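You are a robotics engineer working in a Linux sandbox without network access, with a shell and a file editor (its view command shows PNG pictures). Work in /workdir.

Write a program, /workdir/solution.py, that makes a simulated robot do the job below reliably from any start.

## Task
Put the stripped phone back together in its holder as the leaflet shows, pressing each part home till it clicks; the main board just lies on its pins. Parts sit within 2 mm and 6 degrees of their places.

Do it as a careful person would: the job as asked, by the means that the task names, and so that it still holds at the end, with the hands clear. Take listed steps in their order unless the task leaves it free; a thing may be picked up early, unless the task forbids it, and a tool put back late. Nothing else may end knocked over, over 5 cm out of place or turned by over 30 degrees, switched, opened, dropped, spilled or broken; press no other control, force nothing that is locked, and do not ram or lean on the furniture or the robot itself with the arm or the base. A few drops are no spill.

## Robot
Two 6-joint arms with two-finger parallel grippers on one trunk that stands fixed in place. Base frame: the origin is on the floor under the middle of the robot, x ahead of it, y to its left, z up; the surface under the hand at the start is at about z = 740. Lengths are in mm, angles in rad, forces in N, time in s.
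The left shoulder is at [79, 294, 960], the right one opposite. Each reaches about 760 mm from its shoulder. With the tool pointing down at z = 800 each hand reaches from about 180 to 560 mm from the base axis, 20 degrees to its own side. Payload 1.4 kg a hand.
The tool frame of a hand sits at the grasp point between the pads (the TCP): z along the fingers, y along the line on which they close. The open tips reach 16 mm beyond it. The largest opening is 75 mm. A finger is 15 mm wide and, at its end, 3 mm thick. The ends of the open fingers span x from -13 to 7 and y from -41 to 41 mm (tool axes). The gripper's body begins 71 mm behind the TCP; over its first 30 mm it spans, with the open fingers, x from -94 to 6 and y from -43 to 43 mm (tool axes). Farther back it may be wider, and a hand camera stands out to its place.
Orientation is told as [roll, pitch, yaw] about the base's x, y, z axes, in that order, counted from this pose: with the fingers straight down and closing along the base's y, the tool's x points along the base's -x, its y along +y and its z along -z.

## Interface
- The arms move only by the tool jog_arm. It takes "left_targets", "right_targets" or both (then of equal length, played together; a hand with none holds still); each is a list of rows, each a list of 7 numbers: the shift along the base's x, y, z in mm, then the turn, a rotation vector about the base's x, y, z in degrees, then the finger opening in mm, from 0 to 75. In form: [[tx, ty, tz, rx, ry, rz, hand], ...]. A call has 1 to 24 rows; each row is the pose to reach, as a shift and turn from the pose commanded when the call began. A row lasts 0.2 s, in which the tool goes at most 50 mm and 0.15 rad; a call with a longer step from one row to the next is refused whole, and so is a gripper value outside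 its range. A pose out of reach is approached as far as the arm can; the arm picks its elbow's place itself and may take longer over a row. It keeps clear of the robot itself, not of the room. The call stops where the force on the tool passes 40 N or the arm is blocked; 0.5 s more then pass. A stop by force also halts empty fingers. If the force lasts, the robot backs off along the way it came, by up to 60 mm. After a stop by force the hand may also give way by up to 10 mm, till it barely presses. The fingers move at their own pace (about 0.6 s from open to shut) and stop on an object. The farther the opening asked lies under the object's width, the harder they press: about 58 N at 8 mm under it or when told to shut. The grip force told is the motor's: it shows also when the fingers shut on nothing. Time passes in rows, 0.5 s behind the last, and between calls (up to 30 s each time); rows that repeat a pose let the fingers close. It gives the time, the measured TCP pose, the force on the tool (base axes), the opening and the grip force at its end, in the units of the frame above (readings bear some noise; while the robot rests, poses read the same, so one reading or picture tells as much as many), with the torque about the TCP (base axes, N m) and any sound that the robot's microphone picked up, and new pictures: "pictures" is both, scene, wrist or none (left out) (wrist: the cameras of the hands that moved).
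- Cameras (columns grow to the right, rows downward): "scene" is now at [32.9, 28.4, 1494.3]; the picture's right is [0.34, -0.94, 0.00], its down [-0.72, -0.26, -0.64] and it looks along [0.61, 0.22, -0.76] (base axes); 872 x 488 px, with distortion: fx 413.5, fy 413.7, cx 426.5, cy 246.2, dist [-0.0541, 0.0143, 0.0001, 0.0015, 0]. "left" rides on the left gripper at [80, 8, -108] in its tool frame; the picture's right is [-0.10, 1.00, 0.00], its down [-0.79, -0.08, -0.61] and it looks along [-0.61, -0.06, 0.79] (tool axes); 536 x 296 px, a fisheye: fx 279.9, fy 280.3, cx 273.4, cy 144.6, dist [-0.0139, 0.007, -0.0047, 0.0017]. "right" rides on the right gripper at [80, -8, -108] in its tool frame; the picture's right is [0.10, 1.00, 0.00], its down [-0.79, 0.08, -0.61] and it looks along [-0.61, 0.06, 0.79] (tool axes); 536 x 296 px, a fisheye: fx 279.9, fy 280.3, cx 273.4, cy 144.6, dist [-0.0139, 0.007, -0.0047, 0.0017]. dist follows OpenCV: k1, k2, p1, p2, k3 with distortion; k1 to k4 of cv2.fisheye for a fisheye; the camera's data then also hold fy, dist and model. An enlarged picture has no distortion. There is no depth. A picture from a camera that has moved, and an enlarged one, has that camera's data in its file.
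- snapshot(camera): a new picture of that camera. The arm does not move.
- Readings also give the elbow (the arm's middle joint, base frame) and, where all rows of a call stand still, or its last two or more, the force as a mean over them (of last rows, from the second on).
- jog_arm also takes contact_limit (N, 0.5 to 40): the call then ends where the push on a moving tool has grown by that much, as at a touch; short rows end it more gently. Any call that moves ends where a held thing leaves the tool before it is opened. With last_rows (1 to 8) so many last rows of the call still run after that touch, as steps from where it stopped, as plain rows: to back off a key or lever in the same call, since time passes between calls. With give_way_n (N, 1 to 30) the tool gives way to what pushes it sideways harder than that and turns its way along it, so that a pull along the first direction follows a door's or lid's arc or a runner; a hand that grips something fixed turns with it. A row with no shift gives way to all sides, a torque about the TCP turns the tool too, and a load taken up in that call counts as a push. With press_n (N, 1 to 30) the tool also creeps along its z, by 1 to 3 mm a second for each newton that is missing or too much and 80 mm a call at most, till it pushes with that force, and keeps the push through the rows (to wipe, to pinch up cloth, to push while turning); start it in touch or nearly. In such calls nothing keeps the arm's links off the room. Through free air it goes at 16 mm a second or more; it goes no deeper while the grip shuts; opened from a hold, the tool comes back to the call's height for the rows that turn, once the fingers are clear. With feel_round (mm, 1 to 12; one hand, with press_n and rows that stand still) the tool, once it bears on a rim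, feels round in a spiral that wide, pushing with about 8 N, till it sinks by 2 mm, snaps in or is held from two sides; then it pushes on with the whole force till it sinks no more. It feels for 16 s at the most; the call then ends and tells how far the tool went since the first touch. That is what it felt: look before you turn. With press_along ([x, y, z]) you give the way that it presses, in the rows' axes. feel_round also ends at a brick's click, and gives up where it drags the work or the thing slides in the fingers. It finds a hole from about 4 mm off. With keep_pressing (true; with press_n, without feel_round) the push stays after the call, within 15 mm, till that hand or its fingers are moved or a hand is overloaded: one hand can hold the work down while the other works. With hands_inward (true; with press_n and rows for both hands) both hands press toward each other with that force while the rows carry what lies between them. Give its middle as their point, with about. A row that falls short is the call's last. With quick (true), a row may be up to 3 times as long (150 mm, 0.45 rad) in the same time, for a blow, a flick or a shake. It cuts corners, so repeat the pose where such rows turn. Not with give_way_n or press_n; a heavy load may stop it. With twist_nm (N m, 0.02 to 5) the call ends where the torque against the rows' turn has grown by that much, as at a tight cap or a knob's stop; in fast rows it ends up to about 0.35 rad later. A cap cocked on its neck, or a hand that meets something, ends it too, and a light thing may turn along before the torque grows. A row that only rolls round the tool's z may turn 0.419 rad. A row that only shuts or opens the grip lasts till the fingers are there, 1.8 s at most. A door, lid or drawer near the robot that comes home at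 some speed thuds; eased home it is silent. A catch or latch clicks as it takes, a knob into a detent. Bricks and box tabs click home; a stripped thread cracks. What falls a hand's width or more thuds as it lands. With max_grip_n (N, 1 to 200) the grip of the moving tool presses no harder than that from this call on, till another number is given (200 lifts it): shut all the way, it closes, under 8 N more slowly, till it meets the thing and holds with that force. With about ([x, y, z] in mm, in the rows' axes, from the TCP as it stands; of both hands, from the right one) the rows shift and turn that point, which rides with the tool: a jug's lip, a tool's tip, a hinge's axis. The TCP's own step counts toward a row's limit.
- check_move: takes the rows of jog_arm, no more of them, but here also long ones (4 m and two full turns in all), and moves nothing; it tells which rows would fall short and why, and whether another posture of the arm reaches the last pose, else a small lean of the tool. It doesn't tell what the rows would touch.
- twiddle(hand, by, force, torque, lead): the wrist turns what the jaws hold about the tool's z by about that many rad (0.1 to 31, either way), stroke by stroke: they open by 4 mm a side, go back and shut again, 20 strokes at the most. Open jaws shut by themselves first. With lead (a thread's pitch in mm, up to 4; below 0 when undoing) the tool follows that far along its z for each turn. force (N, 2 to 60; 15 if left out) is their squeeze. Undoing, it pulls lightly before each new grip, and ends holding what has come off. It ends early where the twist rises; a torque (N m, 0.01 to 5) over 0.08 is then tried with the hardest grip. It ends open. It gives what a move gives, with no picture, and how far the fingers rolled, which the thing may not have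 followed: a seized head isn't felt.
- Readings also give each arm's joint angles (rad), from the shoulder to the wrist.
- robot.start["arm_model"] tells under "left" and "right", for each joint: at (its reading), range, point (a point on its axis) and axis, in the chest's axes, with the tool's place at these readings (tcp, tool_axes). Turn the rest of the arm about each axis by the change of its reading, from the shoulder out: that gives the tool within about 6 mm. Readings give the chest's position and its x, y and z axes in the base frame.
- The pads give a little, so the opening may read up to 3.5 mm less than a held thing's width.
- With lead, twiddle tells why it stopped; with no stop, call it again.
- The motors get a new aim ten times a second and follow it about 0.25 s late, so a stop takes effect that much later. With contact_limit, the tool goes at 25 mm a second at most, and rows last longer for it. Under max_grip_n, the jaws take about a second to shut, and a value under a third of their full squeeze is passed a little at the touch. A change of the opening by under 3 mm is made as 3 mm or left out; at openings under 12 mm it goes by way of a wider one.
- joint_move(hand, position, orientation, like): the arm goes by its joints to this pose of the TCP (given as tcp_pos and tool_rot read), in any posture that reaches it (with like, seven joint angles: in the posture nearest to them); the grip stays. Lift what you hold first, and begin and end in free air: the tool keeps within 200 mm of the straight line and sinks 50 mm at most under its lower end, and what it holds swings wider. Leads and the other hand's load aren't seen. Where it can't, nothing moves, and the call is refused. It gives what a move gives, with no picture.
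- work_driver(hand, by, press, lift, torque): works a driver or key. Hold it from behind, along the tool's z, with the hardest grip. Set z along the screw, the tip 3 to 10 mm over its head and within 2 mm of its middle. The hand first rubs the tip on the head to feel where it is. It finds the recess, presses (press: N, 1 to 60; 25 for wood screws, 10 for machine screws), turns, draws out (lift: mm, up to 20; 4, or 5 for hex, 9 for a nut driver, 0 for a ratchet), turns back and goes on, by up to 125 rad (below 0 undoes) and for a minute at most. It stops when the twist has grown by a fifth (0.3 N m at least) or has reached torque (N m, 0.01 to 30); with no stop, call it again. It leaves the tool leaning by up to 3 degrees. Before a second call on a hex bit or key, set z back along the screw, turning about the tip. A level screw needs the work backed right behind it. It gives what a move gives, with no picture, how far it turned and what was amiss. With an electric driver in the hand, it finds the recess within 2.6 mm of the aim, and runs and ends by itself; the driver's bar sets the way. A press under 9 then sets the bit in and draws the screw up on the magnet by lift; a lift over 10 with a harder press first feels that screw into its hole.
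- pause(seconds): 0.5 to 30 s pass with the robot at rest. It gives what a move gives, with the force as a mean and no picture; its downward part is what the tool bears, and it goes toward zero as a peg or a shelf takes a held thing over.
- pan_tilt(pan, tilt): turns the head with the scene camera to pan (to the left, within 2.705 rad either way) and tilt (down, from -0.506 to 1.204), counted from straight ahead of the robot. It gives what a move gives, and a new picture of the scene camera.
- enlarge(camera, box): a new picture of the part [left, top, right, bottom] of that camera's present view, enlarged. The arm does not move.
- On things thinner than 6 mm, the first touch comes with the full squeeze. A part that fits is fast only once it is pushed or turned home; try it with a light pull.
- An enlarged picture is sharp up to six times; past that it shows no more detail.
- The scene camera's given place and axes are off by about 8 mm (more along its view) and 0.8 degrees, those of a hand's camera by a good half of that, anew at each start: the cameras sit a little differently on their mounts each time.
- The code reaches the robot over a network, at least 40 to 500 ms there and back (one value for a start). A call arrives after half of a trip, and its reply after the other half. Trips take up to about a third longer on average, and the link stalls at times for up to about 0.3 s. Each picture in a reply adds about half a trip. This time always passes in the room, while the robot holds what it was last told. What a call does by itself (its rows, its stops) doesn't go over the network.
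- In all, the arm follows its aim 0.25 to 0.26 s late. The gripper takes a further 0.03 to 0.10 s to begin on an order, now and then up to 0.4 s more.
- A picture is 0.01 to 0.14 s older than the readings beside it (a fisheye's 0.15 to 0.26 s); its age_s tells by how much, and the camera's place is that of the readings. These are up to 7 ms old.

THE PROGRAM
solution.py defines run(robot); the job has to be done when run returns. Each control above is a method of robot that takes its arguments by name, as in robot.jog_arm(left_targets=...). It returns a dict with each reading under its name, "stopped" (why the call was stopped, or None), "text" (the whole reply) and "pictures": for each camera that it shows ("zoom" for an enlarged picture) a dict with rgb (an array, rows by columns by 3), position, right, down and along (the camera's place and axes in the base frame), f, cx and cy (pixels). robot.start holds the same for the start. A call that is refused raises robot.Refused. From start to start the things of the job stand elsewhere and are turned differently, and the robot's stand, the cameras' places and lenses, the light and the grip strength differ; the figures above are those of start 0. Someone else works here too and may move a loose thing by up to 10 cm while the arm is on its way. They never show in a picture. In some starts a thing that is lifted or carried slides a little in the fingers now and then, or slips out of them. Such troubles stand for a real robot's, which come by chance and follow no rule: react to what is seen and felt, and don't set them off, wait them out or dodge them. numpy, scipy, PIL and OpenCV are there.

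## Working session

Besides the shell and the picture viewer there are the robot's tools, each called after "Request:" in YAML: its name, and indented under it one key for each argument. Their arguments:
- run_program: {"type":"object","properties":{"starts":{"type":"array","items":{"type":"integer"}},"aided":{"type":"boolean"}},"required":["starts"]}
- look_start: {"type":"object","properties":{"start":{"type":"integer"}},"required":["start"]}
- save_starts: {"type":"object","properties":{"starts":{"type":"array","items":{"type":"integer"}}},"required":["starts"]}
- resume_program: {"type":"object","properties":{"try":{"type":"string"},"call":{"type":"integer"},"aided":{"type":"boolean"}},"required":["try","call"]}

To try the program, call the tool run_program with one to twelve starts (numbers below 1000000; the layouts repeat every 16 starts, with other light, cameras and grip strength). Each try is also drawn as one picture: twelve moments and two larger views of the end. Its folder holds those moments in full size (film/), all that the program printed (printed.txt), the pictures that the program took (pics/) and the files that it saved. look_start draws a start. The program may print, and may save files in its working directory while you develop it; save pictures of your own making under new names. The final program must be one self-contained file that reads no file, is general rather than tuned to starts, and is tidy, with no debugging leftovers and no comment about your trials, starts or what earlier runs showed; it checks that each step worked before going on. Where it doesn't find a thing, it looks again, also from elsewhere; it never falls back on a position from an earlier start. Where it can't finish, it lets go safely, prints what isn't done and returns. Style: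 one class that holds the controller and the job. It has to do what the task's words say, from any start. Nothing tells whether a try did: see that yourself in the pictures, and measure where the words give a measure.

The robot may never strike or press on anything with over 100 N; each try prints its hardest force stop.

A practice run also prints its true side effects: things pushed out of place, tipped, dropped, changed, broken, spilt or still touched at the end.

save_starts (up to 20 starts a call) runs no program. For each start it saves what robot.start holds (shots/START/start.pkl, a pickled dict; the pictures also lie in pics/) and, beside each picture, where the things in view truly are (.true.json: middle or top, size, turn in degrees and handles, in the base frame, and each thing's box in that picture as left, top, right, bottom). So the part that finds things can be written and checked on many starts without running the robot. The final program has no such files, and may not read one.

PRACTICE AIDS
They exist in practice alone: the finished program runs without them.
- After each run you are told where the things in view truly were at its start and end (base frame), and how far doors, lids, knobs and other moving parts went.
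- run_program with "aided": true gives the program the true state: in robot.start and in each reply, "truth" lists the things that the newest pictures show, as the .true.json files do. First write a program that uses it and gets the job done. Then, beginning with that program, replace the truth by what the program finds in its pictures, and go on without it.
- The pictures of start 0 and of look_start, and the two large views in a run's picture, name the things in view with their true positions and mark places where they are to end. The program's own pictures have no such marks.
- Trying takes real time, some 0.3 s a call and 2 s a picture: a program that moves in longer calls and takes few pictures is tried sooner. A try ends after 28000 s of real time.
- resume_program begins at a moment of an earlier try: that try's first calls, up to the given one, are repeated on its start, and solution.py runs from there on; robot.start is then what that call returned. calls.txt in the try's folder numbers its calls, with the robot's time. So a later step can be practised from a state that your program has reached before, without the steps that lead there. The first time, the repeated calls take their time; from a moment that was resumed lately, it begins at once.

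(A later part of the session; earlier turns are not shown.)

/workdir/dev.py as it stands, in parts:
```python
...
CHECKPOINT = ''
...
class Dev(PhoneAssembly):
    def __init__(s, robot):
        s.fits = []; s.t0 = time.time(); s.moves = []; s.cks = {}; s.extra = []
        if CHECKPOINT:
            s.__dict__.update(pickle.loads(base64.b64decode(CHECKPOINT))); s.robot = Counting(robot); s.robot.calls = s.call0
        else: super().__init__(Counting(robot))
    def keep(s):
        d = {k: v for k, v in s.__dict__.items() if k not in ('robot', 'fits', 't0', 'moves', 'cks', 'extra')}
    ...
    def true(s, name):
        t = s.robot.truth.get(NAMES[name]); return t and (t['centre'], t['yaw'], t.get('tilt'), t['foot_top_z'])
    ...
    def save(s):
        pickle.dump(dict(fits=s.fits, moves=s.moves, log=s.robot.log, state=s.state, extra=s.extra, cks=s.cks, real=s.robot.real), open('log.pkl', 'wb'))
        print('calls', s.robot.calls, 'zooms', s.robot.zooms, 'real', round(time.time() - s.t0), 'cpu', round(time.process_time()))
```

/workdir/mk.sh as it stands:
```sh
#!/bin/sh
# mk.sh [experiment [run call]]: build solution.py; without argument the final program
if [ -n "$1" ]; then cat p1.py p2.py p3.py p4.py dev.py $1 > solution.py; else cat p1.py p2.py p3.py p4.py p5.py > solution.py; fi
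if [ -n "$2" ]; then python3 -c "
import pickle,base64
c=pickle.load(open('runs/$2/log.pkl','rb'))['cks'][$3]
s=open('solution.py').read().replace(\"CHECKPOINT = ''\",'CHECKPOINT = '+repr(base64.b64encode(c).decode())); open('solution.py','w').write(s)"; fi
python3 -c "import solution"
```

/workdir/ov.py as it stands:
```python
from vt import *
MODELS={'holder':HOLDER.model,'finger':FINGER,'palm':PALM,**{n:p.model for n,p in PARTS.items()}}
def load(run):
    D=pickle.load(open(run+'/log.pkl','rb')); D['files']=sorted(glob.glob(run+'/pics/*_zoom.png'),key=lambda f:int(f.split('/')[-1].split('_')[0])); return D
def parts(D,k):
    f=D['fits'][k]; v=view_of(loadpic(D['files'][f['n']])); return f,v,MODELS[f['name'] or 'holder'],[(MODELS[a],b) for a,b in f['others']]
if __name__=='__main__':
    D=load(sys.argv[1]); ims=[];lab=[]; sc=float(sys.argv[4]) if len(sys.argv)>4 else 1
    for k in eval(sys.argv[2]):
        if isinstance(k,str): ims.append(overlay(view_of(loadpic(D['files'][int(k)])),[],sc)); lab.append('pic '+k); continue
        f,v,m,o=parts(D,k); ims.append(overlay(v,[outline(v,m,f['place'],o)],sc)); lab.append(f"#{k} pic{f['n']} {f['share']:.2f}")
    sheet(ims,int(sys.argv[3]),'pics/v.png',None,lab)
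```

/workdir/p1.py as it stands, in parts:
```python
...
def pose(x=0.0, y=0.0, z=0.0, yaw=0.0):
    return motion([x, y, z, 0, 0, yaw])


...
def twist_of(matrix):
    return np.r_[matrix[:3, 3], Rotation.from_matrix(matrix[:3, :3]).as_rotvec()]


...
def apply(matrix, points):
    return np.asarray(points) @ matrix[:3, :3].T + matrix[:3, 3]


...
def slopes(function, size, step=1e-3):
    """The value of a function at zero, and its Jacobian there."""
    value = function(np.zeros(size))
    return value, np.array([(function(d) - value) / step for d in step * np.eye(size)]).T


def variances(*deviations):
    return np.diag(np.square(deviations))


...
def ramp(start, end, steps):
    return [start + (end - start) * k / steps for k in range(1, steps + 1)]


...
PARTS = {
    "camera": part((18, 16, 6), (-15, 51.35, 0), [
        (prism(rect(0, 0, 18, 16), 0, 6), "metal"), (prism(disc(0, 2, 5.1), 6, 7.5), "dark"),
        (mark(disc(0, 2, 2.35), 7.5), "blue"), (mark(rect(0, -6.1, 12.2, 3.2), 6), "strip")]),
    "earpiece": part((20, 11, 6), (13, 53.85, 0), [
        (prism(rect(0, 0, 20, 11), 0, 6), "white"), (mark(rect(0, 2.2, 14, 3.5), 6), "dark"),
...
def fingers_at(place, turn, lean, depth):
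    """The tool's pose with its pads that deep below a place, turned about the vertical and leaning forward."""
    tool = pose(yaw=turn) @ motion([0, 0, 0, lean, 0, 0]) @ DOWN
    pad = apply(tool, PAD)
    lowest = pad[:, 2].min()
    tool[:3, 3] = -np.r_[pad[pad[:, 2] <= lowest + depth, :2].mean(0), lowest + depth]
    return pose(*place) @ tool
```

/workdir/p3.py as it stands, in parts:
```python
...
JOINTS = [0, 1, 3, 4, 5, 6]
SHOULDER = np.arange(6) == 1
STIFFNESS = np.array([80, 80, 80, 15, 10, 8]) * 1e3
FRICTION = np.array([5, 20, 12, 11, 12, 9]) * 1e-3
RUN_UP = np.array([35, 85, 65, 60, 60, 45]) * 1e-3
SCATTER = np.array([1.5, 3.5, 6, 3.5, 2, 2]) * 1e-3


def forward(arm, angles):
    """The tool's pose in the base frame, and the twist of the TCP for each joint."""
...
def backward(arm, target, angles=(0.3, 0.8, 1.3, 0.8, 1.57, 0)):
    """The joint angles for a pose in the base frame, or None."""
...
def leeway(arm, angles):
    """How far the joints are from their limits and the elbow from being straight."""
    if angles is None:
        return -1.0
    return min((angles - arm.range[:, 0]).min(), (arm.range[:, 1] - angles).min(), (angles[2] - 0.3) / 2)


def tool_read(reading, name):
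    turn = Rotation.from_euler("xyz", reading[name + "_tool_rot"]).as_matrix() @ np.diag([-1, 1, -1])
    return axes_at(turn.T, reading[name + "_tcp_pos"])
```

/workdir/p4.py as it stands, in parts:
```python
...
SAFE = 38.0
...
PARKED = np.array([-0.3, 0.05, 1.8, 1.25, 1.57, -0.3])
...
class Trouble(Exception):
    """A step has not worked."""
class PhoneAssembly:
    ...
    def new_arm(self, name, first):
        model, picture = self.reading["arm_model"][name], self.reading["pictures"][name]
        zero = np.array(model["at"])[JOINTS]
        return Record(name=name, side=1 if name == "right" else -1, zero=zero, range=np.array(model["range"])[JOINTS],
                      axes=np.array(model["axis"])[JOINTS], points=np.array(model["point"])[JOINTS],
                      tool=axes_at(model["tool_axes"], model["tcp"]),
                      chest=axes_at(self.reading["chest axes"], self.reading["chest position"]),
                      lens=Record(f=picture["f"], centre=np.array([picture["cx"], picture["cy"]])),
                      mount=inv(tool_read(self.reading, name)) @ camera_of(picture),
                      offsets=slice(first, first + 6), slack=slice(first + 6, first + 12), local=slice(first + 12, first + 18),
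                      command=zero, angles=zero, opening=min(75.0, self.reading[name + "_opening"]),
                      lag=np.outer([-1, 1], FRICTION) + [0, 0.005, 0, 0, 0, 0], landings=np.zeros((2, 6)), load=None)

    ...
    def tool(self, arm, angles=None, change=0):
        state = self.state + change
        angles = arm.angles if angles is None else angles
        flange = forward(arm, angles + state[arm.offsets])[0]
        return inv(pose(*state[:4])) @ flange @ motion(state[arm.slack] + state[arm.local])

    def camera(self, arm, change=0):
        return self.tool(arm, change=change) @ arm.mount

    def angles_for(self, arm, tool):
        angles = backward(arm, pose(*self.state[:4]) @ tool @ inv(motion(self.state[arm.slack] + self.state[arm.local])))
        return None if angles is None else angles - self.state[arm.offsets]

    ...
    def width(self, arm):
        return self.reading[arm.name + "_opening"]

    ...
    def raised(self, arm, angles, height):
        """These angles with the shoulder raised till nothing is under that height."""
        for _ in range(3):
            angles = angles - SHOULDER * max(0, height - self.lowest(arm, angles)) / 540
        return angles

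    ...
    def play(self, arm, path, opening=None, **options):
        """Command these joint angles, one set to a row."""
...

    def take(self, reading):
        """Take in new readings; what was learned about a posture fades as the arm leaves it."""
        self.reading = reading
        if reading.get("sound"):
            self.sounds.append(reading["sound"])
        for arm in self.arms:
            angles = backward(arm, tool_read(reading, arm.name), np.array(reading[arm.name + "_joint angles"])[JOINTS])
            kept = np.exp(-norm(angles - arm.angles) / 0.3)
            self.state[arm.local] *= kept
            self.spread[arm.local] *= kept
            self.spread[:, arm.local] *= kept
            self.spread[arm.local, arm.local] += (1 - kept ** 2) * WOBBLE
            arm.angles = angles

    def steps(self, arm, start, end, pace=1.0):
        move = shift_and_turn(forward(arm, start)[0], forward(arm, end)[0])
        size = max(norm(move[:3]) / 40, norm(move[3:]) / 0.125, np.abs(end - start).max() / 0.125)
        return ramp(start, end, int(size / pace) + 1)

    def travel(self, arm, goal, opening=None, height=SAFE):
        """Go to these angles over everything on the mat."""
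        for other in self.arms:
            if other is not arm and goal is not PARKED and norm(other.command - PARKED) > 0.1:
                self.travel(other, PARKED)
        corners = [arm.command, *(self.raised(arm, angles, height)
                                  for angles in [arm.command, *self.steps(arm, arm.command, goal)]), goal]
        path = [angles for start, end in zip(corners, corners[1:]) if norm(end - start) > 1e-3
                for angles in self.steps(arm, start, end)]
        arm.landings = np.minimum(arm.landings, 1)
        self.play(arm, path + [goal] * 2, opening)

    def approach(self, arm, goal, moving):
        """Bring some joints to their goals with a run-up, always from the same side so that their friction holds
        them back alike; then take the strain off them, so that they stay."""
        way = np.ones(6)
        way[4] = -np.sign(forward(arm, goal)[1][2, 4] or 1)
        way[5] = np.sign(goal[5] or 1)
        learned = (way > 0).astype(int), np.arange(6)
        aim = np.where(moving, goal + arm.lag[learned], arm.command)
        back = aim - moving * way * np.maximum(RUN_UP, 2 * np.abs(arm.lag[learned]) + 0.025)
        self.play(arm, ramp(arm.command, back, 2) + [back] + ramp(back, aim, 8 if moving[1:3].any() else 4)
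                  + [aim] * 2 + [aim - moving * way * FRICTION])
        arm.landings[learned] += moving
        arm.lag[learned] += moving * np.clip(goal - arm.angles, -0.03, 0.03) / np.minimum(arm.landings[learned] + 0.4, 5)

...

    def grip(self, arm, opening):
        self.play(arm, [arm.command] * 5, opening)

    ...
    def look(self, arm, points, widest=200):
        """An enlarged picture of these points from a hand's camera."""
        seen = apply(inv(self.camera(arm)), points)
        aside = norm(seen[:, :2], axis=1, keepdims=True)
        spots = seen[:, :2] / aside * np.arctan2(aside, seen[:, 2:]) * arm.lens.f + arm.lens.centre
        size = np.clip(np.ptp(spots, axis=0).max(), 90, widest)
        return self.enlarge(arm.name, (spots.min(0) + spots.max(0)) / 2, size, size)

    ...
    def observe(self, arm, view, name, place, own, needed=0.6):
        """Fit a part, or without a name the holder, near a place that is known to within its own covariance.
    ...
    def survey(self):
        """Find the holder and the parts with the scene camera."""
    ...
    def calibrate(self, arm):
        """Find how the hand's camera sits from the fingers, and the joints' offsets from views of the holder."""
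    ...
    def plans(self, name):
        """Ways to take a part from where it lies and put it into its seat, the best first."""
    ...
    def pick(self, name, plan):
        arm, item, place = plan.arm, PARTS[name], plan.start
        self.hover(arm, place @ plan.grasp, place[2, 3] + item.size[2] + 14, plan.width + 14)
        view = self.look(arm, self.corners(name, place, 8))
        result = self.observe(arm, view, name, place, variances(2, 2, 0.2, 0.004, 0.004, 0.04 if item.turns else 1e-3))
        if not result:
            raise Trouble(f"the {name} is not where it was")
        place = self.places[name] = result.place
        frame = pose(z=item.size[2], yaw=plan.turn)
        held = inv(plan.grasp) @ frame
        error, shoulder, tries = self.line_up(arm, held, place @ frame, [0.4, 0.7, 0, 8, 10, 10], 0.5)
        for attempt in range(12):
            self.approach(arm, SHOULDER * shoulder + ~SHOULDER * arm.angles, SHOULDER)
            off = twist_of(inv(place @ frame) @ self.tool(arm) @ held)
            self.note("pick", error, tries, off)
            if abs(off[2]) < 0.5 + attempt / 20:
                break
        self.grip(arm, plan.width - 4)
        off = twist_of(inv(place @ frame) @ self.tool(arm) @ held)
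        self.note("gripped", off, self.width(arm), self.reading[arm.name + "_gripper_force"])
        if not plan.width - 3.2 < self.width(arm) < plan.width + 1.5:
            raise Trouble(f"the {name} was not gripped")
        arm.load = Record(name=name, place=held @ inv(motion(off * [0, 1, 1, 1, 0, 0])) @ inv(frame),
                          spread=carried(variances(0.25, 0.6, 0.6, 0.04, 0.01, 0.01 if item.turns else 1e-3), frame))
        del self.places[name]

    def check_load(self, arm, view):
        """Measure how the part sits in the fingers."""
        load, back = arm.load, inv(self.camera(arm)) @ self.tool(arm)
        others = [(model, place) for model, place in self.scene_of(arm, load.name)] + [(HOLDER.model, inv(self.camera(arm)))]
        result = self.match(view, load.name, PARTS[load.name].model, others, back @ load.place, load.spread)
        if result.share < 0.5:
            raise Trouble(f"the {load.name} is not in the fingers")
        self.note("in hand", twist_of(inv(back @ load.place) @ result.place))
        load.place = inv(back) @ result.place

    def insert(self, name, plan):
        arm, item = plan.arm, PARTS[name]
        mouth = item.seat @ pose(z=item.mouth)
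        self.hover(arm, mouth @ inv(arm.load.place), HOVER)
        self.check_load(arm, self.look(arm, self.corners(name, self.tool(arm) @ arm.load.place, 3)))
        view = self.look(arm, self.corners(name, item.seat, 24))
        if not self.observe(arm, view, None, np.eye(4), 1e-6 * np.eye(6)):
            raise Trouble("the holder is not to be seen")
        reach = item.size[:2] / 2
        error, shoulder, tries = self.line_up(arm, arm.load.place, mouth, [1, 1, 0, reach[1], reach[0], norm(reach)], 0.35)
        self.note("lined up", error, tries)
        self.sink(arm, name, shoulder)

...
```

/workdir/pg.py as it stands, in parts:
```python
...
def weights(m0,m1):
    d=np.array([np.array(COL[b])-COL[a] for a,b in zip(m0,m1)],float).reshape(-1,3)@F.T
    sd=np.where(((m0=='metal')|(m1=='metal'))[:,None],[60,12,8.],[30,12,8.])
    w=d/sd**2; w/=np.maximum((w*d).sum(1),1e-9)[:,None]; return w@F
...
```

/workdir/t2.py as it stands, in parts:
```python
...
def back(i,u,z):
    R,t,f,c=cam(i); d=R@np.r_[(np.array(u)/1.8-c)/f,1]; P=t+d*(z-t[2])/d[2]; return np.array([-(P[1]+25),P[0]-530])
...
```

View /workdir/pics/v.png

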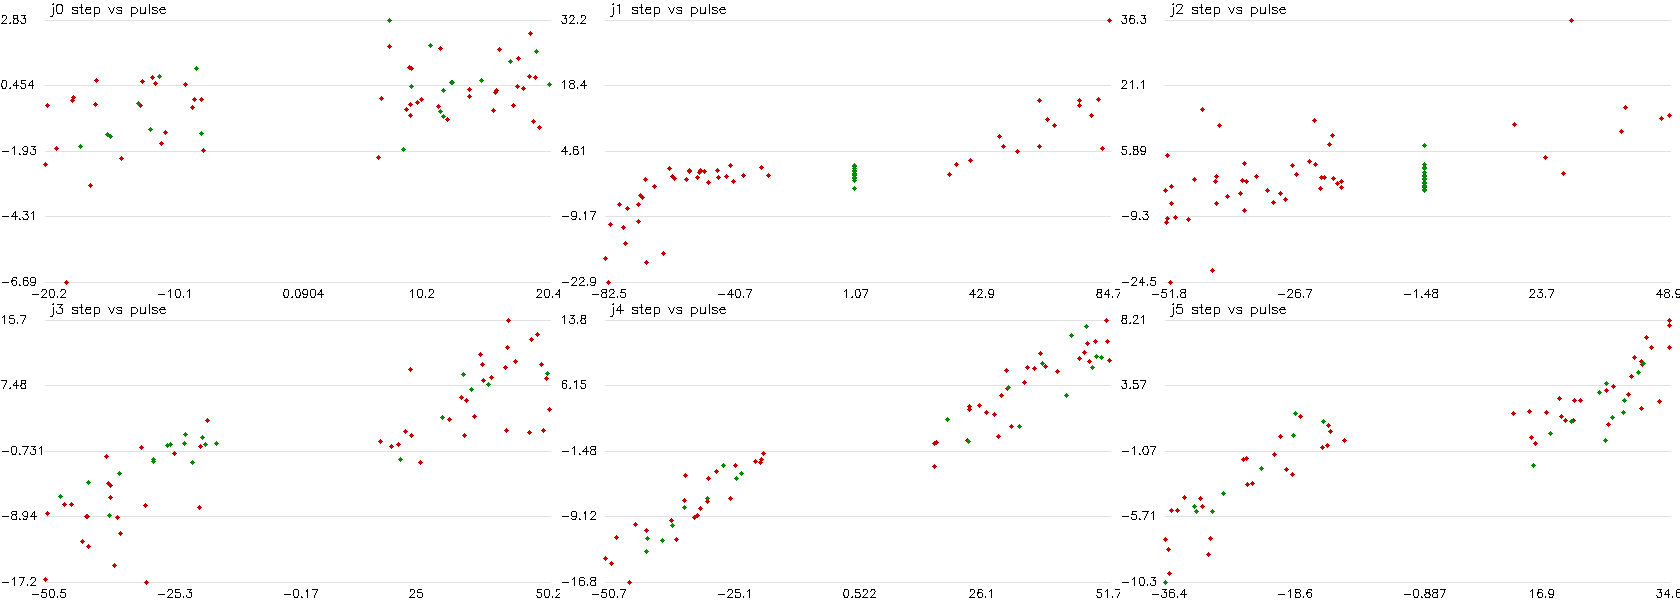

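```bash
cd /workdir && python3 - <<'E'
import pickle,numpy as np
exec(open('p1.py').read()+open('p2.py').read()+open('p3.py').read()+open('p4.py').read())
np.set_printoptions(precision=1,suppress=True,linewidth=200)
D=pickle.load(open('runs/013_start0/log.pkl','rb'))
c=pickle.loads(pickle.load(open('runs/011_start0/log.pkl','rb'))['cks'][22]); arm=c['arms'][1]; la=c['arms'][0]
for k,kw,r in D['log'][-22:]:
    ja=np.array(r['right_joint angles'])[JOINTS]; q=backward(arm,tool_read(r,'right'),ja)
    print(ja*1e3,(q-ja)*1e3,r['left_tcp_pos'],r['left_tool_rot'],r['left_joint angles'])
E
```

```text
[ 482.  852. 1227.  574. 1819.  435.] [ 0.1 -2.   2.4 -1.9 -1.7  0.4] [301.0, 390.4, 973.2] [0.025, -0.04, 0.007] [-0.302, 0.061, 0.0, 1.784, 1.251, 1.583, -0.295]
[ 480.  840. 1227.  574. 1810.  435.] [-0.1 -1.4  2.4 -0.7  0.3  0.3] [301.0, 390.4, 973.2] [0.025, -0.04, 0.007] [-0.302, 0.061, 0.0, 1.784, 1.251, 1.583, -0.295]
[ 480.  840. 1227.  585. 1805.  435.] [-1.2 -2.   3.2 -2.7 -1.8 -1.8] [301.0, 390.3, 973.2] [0.025, -0.04, 0.007] [-0.302, 0.061, 0.0, 1.784, 1.251, 1.583, -0.295]
[ 480.  840. 1227.  590. 1799.  435.] [-0.8 -0.6  0.3 -0.1  0.1 -0.8] [301.0, 390.4, 973.2] [0.025, -0.04, 0.007] [-0.302, 0.061, 0.0, 1.784, 1.251, 1.583, -0.295]
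[ 482.  840. 1227.  590. 1810.  429.] [ 0.  -1.   0.5  0.   1.  -0.1] [301.0, 390.4, 973.2] [0.025, -0.04, 0.007] [-0.302, 0.061, 0.0, 1.784, 1.251, 1.583, -0.295]
[ 482.  840. 1227.  590. 1798.  424.] [-0.5 -1.9  2.5 -2.   1.1  0.8] [300.9, 390.4, 973.2] [0.025, -0.04, 0.007] [-0.302, 0.061, 0.0, 1.784, 1.251, 1.583, -0.295]
[ 482.  840. 1227.  585. 1806.  426.] [ 0.2 -1.7  1.9 -0.5  1.8  0.1] [300.9, 390.4, 973.2] [0.025, -0.04, 0.007] [-0.302, 0.061, 0.0, 1.784, 1.251, 1.583, -0.295]
[ 483.  840. 1227.  576. 1817.  426.] [-0.3 -0.1 -1.4  2.1  0.2  0.3] [300.9, 390.4, 973.2] [0.025, -0.04, 0.007] [-0.302, 0.059, 0.0, 1.784, 1.251, 1.583, -0.295]
[ 483.  840. 1227.  574. 1808.  422.] [ 0.3 -3.3  5.7 -4.7  1.1 -0.7] [300.9, 390.4, 973.2] [0.025, -0.04, 0.007] [-0.302, 0.059, 0.0, 1.784, 1.251, 1.583, -0.295]
[ 483.  840. 1227.  571. 1806.  426.] [ 0.1 -2.8  3.6 -1.5 -0.1 -0.9] [300.8, 390.3, 973.2] [0.025, -0.04, 0.007] [-0.302, 0.059, 0.0, 1.784, 1.251, 1.583, -0.295]
[ 482.  840. 1227.  565. 1808.  415.] [-0.7 -1.6  2.2 -0.3 -0.7 -0.3] [300.8, 390.3, 973.2] [0.025, -0.04, 0.007] [-0.302, 0.059, 0.0, 1.784, 1.251, 1.583, -0.295]
[ 480.  840. 1227.  572. 1808.  419.] [-0.5 -1.6  1.7 -0.2 -1.1  0.8] [300.8, 390.3, 973.2] [0.025, -0.04, 0.007] [-0.302, 0.059, 0.0, 1.785, 1.251, 1.583, -0.295]
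[ 480.  840. 1227.  571. 1796.  421.] [-1.9 -1.2  0.9  0.7 -2.3 -1.5] [300.8, 390.3, 973.2] [0.025, -0.04, 0.007] [-0.302, 0.059, 0.0, 1.785, 1.251, 1.583, -0.295]
[ 480.  840. 1227.  571. 1806.  421.] [-0.  -0.9  0.9  0.8  0.7  0.1] [300.8, 390.3, 973.2] [0.025, -0.04, 0.007] [-0.302, 0.059, 0.0, 1.785, 1.251, 1.583, -0.295]
[ 482.  840. 1227.  572. 1808.  424.] [-0.3 -2.2  3.8 -2.   0.9  0.2] [300.7, 390.3, 973.2] [0.025, -0.04, 0.007] [-0.302, 0.059, 0.0, 1.785, 1.251, 1.583, -0.295]
[ 482.  840. 1227.  574. 1803.  424.] [-1.  -1.7  2.2 -0.6  1.2  0.2] [300.7, 390.3, 973.2] [0.025, -0.04, 0.007] [-0.302, 0.059, 0.0, 1.785, 1.251, 1.583, -0.295]
[ 480.  840. 1227.  574. 1794.  419.] [-0.4 -0.4 -0.1  0.3  0.  -0.1] [300.7, 390.3, 973.2] [0.025, -0.04, 0.005] [-0.302, 0.059, 0.0, 1.785, 1.251, 1.583, -0.295]
[ 478.  840. 1227.  585. 1803.  417.] [ 0.4 -1.6  1.7 -1.8 -0.7 -0.5] [300.7, 390.2, 973.2] [0.025, -0.04, 0.005] [-0.302, 0.059, 0.0, 1.785, 1.251, 1.583, -0.295]
[ 478.  840. 1227.  585. 1789.  419.] [ 1.1 -0.8  0.9 -1.6  1.6  0. ] [300.7, 390.2, 973.2] [0.025, -0.04, 0.005] [-0.302, 0.059, 0.0, 1.785, 1.251, 1.583, -0.295]
[ 480.  840. 1227.  585. 1796.  419.] [ 0.2 -0.2 -0.5 -0.2  0.5  1. ] [300.7, 390.2, 973.3] [0.025, -0.04, 0.005] [-0.302, 0.059, 0.0, 1.785, 1.251, 1.583, -0.295]
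[ 482.  840. 1227.  585. 1803.  422.] [-1.5 -1.8  2.1 -2.4 -1.5 -0.3] [300.6, 390.2, 973.3] [0.025, -0.04, 0.005] [-0.302, 0.059, 0.0, 1.785, 1.251, 1.583, -0.295]
[ 482.  840. 1227.  579. 1810.  426.] [-0.2 -0.9 -0.5  1.8  1.   0.2] [300.6, 390.2, 973.3] [0.025, -0.04, 0.005] [-0.302, 0.059, 0.0, 1.785, 1.251, 1.583, -0.295]
```

```bash
cd /workdir && cp p4.py p4_old.py && python3 - <<'E'
import re
s=open('p3.py').read()
s=s.replace('''STIFFNESS = np.array([80, 80, 80, 15, 10, 8]) * 1e3
FRICTION = np.array([5, 20, 12, 11, 12, 9]) * 1e-3
RUN_UP = np.array([35, 85, 65, 60, 60, 45]) * 1e-3
SCATTER = np.array([1.5, 3.5, 6, 3.5, 2, 2]) * 1e-3
''','''STIFFNESS = np.array([80, 80, 85, 16, 8, 8]) * 1e3
FRICTION = np.array([[7, 27, 13, 10, 8, 8], [7, 18, 12, 10, 8, 8]]) * 1e-3
SCATTER = np.array([1.5, 3.5, 4.5, 2.8, 1.8, 1.6]) * 1e-3
PULSE_SHARE = 0.44
''')
open('p3.py','w').write(s)
s=open('p4.py').read()
s=s.replace('''lag=np.outer([-1, 1], FRICTION) + [0, 0.005, 0, 0, 0, 0], landings=np.zeros((2, 6)), load=None)''','''friction=FRICTION.copy(), load=None)''')
a=s.index('    def travel(self'); b=s.index('    def grip(self')
s=s[:a]+'''    def move(self, arm, *corners, opening=None, pace=1.0):
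        """Go through these sets of angles, and in the end as much farther as friction holds the joints back."""
        corners = [arm.command, *corners]
        path = [angles for start, end in zip(corners, corners[1:]) if norm(end - start) > 1e-3
                for angles in self.steps(arm, start, end, pace)]
        goal, way = corners[-1], np.zeros(6)
        for angles in [arm.angles, *path]:
            way = np.where(np.abs(goal - angles) > 0.012, np.sign(goal - angles), way)
        beyond = goal + 0.9 * way * arm.friction[(way > 0).astype(int), np.arange(6)]
        self.play(arm, path + [beyond] * 2 + [goal], opening)

    def travel(self, arm, goal, opening=None, height=SAFE):
        """Go to these angles over everything on the mat."""
        for other in self.arms:
            if other is not arm and goal is not PARKED and norm(other.command - PARKED) > 0.3:
                self.travel(other, PARKED)
        way = [self.raised(arm, angles, height) for angles in [arm.command, *self.steps(arm, arm.command, goal)]]
        self.move(arm, *way, goal, opening=opening)

    def relax(self, arm):
        """Take the strain off the joints, so that their play rests in its middle."""
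        if np.abs((arm.command - arm.angles) / FRICTION.mean(0)).max() > 0.25:
            self.play(arm, [arm.angles])

    def nudge(self, arm, step):
        """Turn joints by small steps with a pulse that just overcomes their friction, and learn how great that is."""
        rest, way = arm.angles, np.sign(step)
        kind = (way > 0).astype(int), np.arange(6)
        self.play(arm, [rest + (way * arm.friction[kind] + step) / PULSE_SHARE, rest], quick=True)
        gone = (arm.angles - rest) * way
        short = np.where(gone < 0.001, np.abs(step) + 0.001, np.abs(step) - gone) * np.abs(way)
        arm.friction[kind] = np.clip(arm.friction[kind] + 0.45 * np.clip(short, -0.008, 0.008),
                                     0.4 * FRICTION[kind], 2.5 * FRICTION[kind])

    def line_up(self, arm, held, goal, weights, tolerance, above=0.0):
        """Nudge a pose in the hand to a goal, or so far above it that lowering the shoulder takes it there.
        Gives the error that remains, by these weights."""
        for attempt in itertools.count():
            error, slope = slopes(lambda change: twist_of(inv(goal) @ self.tool(arm, arm.angles + change) @ held), 6)
            mix = np.eye(6)
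            if above:
                mix[:, 2] -= slope[:, 1] / slope[2, 1] * (np.arange(6) != 2)
            mix *= np.array(weights)[:, None]
            error, slope = mix @ error - [0, 0, weights[2] * above, 0, 0, 0], mix @ slope
            if norm(error) < tolerance * (1 + attempt / 12) or attempt == 24:
                return norm(error), attempt
            options = []
            for chosen in list(itertools.product([False, True], repeat=6))[1:]:
                step, free = np.zeros(6), slope[:, chosen]
                step[list(chosen)] = -solve(free.T @ free + 60 * np.eye(sum(chosen)), free.T @ error)
                options.append((norm(error + slope @ step) ** 2 + 0.4 * norm(free * SCATTER[list(chosen)]) ** 2, step))
            step = min(options, key=lambda option: option[0])[1]
            self.nudge(arm, step * min(1, 0.018 / np.abs(step).max()))

    def hover(self, arm, tool, height, opening=None):
        """Come to rest over a pose of the tool, with only the shoulder raised."""
        goal = self.angles_for(arm, tool)
        if leeway(arm, goal) < 0:
            raise Trouble("the place is out of reach")
        self.travel(arm, self.raised(arm, goal, height), opening)

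'''+s[b:]
s=s.replace('''        """An enlarged picture of these points from a hand's camera."""
''','''        """An enlarged picture of these points from a hand's camera."""
        self.relax(arm)
''')
a=s.index('        error, shoulder, tries = self.line_up(arm, held, place @ frame'); b=s.index('        self.grip(arm, plan.width - 4)')
s=s[:a]+'''        self.note("over", self.line_up(arm, held, place @ frame, [0.3, 0.5, 0.05, 8, 10, 10], 1.0, above=12))
        self.move(arm, arm.angles + SHOULDER * (twist_of(inv(place @ frame) @ self.tool(arm) @ held)[2] - 1) / 500)
        self.note("pick", self.line_up(arm, held, place @ frame, [0.4, 0.5, 0.9, 8, 10, 10], 0.6))
        self.relax(arm)
'''+s[b:]
s=s.replace("if result.share < 0.5:","if result.share < 0.3:")
a=s.index('        error, shoulder, tries = self.line_up(arm, arm.load.place, mouth')
s=s[:a]+'''        weights = [1, 1, 0.15, reach[1], reach[0], norm(reach)]
        self.note("near", self.line_up(arm, arm.load.place, mouth, weights, 0.8, above=4))
        view = self.look(arm, self.corners(name, item.seat, 24))
        self.observe(arm, view, None, np.eye(4), 1e-6 * np.eye(6))
        self.note("lined up", self.line_up(arm, arm.load.place, mouth, weights, 0.4, above=3))
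        self.sink(arm, name)

    def note(self, *words):
        pass
'''
open('p4.py','w').write(s)
s=open('dev.py').read()
a=s.index('    def approach(s'); b=s.index('    def take(s')
s=s[:a]+'''    def nudge(s, arm, step):
        before = arm.angles; fr = arm.friction.copy()
        super().nudge(arm, step)
        s.moves.append((arm.name, step, arm.angles - before, fr, s.robot.calls))
'''+s[b:]
s=s.replace("s.robot.calls = s.call0\n","s.robot.calls = s.call0\n            for a in s.arms: a.__dict__.setdefault('friction', FRICTION.copy())\n")
open('dev.py','w').write(s)
E
cat > x1.py <<'E'
class X(Dev):
    def rec(s, arm, name, tag, held):
        s.extra.append((name, tag, arm.name, arm.command.copy(), arm.angles.copy(), forward(arm, arm.angles)[1], s.reading.get(arm.name + '_mean force'), s.reading[arm.name + '_torque']))
        s.note(tag, twist_of(inv(PARTS[name].seat) @ s.tool(arm) @ held), 'F', s.reading.get(arm.name + '_mean force'), ((arm.command - arm.angles) * 1e3).round().astype(int).tolist(), s.width(arm))
    def peek(s, arm, name):
        r = s.relax; s.relax = lambda arm: None
        v = s.look(arm, s.corners(name, PARTS[name].seat, 10)); del s.relax; s.note('true', s.true(name), 'pic', s.robot.zooms - 1); return v
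    def ramp_force(s, arm, name, held, forces):
        J = forward(arm, arm.angles)[1]; base = arm.command.copy()
        tip = apply(s.tool(arm) @ held, [0, 0, 4]); T = pose(*s.state[:4]); r = T[:3, :3] @ (tip - s.tool(arm)[:3, 3])
        tau = J.T @ np.r_[0, 0, -1, np.cross(r, [0, 0, -1])]; heard = False
        for F in forces:
            aim = base + tau * F / STIFFNESS
            s.play(arm, ramp(arm.command, aim, 2) + [aim] * 3); s.rec(arm, name, f'F{F}', held)
            if 'click' in s.reading['text']: heard = True; break
        s.peek(arm, name)
        s.play(arm, ramp(arm.command, base - SHOULDER * .02, 6) + [base - SHOULDER * .02] * 2); s.rec(arm, name, 'relaxed', held)
        return heard
    def inspect(s, arm, name):
        item = PARTS[name]
        v = s.look(arm, s.corners(name, item.seat, 14))
        s.observe(arm, v, None, np.eye(4), 1e-6 * np.eye(6))
        r = s.observe(arm, v, name, item.seat @ pose(z=1), variances(.6, .6, 1.5, .07, .07, .03)); s.note('true', s.true(name))
    def down(s, arm, name, held, extra=4):
        z = twist_of(inv(PARTS[name].seat) @ s.tool(arm) @ held)[2]
        aim = arm.angles + SHOULDER * (arm.friction[1, 1] + (z + extra) / 500)
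        s.play(arm, ramp(arm.angles, aim, 8) + [aim] * 2); s.rec(arm, name, 'down', held)
    def sink(s, arm, name):
        item = PARTS[name]; held = arm.load.place
        s.rec(arm, name, 'hover', held)
        s.down(arm, name, held); s.peek(arm, name)
        if s.held_push: s.ramp_force(arm, name, held, (4, 8, 12, 16, 20, 25))
        s.grip(arm, arm.opening + 9); s.rec(arm, name, 'open', held)
        arm.load = None; s.places[name] = item.seat
        s.move(arm, s.raised(arm, arm.angles, 20))
        s.grip(arm, 40); s.inspect(arm, name)
    def press(s, name, plan):
        arm, item = plan.arm, PARTS[name]
        touch = fingers_at((0, 0, item.size[2]), plan.turn, plan.lean, 0.01); held = inv(touch)
        s.grip(arm, max(0, plan.width - 11))
        s.move(arm, s.raised(arm, s.angles_for(arm, item.seat @ pose(z=2) @ touch), 15))
        s.note(s.line_up(arm, held, item.seat @ pose(z=2), [1, 1, .15, 5, 5, 3], 0.8, above=4))
        s.down(arm, name, held)
        s.ramp_force(arm, name, held, (4, 8, 12, 16, 20, 25, 29))
        s.move(arm, s.raised(arm, arm.angles, 20))
        s.grip(arm, 40); s.inspect(arm, name)

def run(robot):
    job = X(robot)
    try:
        if not CHECKPOINT:
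            job.survey()
            for arm in job.arms:
                job.calibrate(arm); job.note('state', job.state[:4], (job.state[arm.offsets] * 1e3).round(0).tolist(), job.state[arm.slack])
        for name, job.held_push in [('earpiece', False), ('charging port', True)]:
            P = job.plans(name)
            for p in P[:1]: job.note(name, p.arm.name, p.turn, np.degrees(p.lean), p.cost, p.room, p.clear)
            job.pick(name, P[0]); job.insert(name, P[0]); job.press(name, P[0])
    except Trouble as e: print(e)
    finally:
        job.save()
E
./mk.sh x1.py 011_start0 22
```

```text
(no output)
```

Request:
resume_program:
  try: "011_start0"
  call: 22
  aided: true

```text
start 0: the program ran to its end; ended at 106 s after 42 calls; force stops 0; side effects: rp base is still touched; rp ear is still touched; picture: runs/014_start0/film.png
truly, at the start (base frame, mm): main board middle [464.0, 155.0, 756.0], turned -80.0 degrees; processor shield middle [535.0, 80.0, 756.0], turned -58.0 degrees; camera unit middle [595.0, 80.0, 758.0], turned -108.0 degrees; earpiece unit middle [600.0, -130.0, 757.0], turned -78.0 degrees; charging port unit middle [540.0, -133.0, 757.0], turned -160.0 degrees; loudspeaker unit middle [480.0, -130.0, 757.0], turned -65.0 degrees; vibration motor middle [475.0, 80.0, 757.0], turned -90.0 degrees; slim battery middle [560.0, -210.0, 757.0], turned -106.0 degrees; back cover middle [578.0, 165.0, 751.0], turned -90.0 degrees; clamped phone frame middle [530.0, -25.0, 765.0], turned -90.0 degrees; beige job board middle [530.0, -25.0, 748.0], turned -90.0 degrees
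truly, at the end (base frame, mm): main board middle [464.0, 155.0, 756.0], turned -80.0 degrees; processor shield middle [535.0, 80.0, 756.0], turned -58.0 degrees; camera unit middle [595.0, 80.0, 758.0], turned -108.0 degrees; earpiece unit middle [584.0, -38.0, 780.0], turned -88.0 degrees; charging port unit middle [540.0, -133.0, 757.0], turned -160.0 degrees; loudspeaker unit middle [480.0, -130.0, 757.0], turned -65.0 degrees; vibration motor middle [475.0, 80.0, 757.0], turned -90.0 degrees; slim battery middle [560.0, -210.0, 757.0], turned -106.0 degrees; back cover middle [578.0, 165.0, 751.0], turned -90.0 degrees; clamped phone frame middle [530.0, -25.0, 765.0], turned -90.0 degrees; beige job board middle [530.0, -25.0, 748.0], turned -90.0 degrees; rugged phone leaflet middle [797.0, -45.0, 873.0], turned -84.0 degrees
[22 52s] earpiece right 0.00 30.00 0.79 0.25 0.83
[25 58s] fit#0 earpiece 0.74 187 [-0.16  1.5  -2.41 -0.13 -0.04  4.31] sd [0.03 0.26 0.18]
[27 60s] over (np.float64(0.907710456768273), 2)
[32 66s] pick (np.float64(0.7638389621212184), 4)
[34 68s] gripped [ 2.16 -1.03  0.09  0.27  0.21 -0.29] 18.90 22.70
[37 71s] fit#1 earpiece 0.41 170 [-0.08  0.49  1.16 -0.23 -0.26 -0.16] sd [0.07 0.46 0.23]
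[37 71s] in hand [-0.08  0.49  1.16 -0.23 -0.26 -0.16]
[38 71s] fit#2 None 0.73 392 [ 1.71  1.17  1.08 -0.02 -0.25 -0.25] sd [0.03 0.09 0.09]
[41 75s] near (np.float64(0.4763989672339684), 3)
[43 76s] fit#3 None 0.84 366 [-0.59 -0.27  0.31 -0.17 -0.04  0.09] sd [0.03 0.08 0.08]
[44 77s] lined up (np.float64(0.35582701823520757), 1)
[44 77s] hover [-0.34  0.84  5.89  0.85 -0.4  -1.32] F None [1, -3, 2, -2, 6, -10] 18.90
[45 80s] down [ 0.16 -0.13  2.11  0.68 -0.65 -1.13] F [-1.58, -0.89, 1.79] [-1, 34, -7, 7, -1, 4] 18.90
[46 80s] true ([583.0, -37.0, 783.0], -91.0, 1, [780.0, 787.0]) pic 4
[47 82s] open [ 0.3  -0.02  1.42  0.68 -0.75 -1.19] F [-3.67, -1.97, 1.81] [-1, 32, -5, 6, -3, 3] 25.00
[51 86s] fit#4 None 0.71 268 [-0.33 -0.01  0.05  0.35 -0.3   0.03] sd [0.05 0.14 0.12]
[51 86s] fit#5 earpiece 0.59 166 [ 0.09  0.44 -0.16  0.43  0.02 -1.79] sd [0.06 0.38 0.19]
[51 86s] true ([583.0, -38.0, 781.0], -91.0, 0, [778.0, 784.0])
[57 94s] (np.float64(0.97215969416095), 4)
[58 97s] down [ 0.17 -2.43 -1.52 -0.33 -1.77  1.74] F [-3.73, -2.34, 1.56] [0, 23, 1, -6, -1, -4] 18.70
[59 98s] F4 [-0.03 -2.97 -2.62 -0.44 -1.77  1.74] F [2.35, 1.43, 6.98] [-1, 50, 15, 12, -12, -4] 18.70
[60 100s] F8 [-0.12 -3.75 -3.92 -0.61 -1.78  1.85] F [-8.7, -5.05, 9.38] [-1, 77, 28, 31, -22, -2] 18.70
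[61 102s] F12 [ 0.48 -4.14 -5.01 -0.84 -1.79  1.86] F [-0.86, -0.48, 13.26] [0, 102, 46, 45, -32, -1] 18.70
[62 103s] F16 [ 0.47 -4.47 -6.5  -0.9  -1.75  2.  ] F [1.74, 1.27, 19.37] [1, 131, 54, 69, -42, 2] 18.70
[63 105s] F20 [ 0.3  -5.46 -7.99 -1.12 -1.81  1.98] F [-3.13, -1.45, 21.68] [0, 156, 71, 84, -54, 1] 18.70
the right arm was stopped (stopped in row 5 (right hand): the arm was blocked (hand on something outside); the commanded pose is now the measured one)
calls 64 zooms 6 real 93 cpu 4
```

```bash
cd /workdir && python3 ov.py runs/014_start0 "[0,1,2,3,'4',4,5]" 4 0.8; python3 - <<'E'
import pickle,numpy as np
np.set_printoptions(precision=1,suppress=True,linewidth=200)
D=pickle.load(open('runs/014_start0/log.pkl','rb'))
for i,(k,kw,r) in enumerate(D['log']):
    print(i+23,k,r['time'],r['right_tcp_pos'],r['right_opening'],r['right_gripper_force'],kw.get('right_targets',[[0]*7])[-1][6],len(kw.get('right_targets',[])),r['right_contact_force'])
print(D['log'][-1][2]['text'])
for m in D['moves']: print(m[4],m[1]*1e3,m[2]*1e3)
E
```

```text
23 jog_arm 57.0 [603.6, -128.4, 799.9] 34.0 0.2 34.0 10 [-2.4, -1.3, 0.8]
24 jog_arm 57.8 [603.7, -128.7, 800.2] 34.0 0.1 34.0 1 [2.9, 0.8, -0.3]Traceback (most recent call last):
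  File "<stdin>", line 5, in <module>
KeyError: 'time'
```

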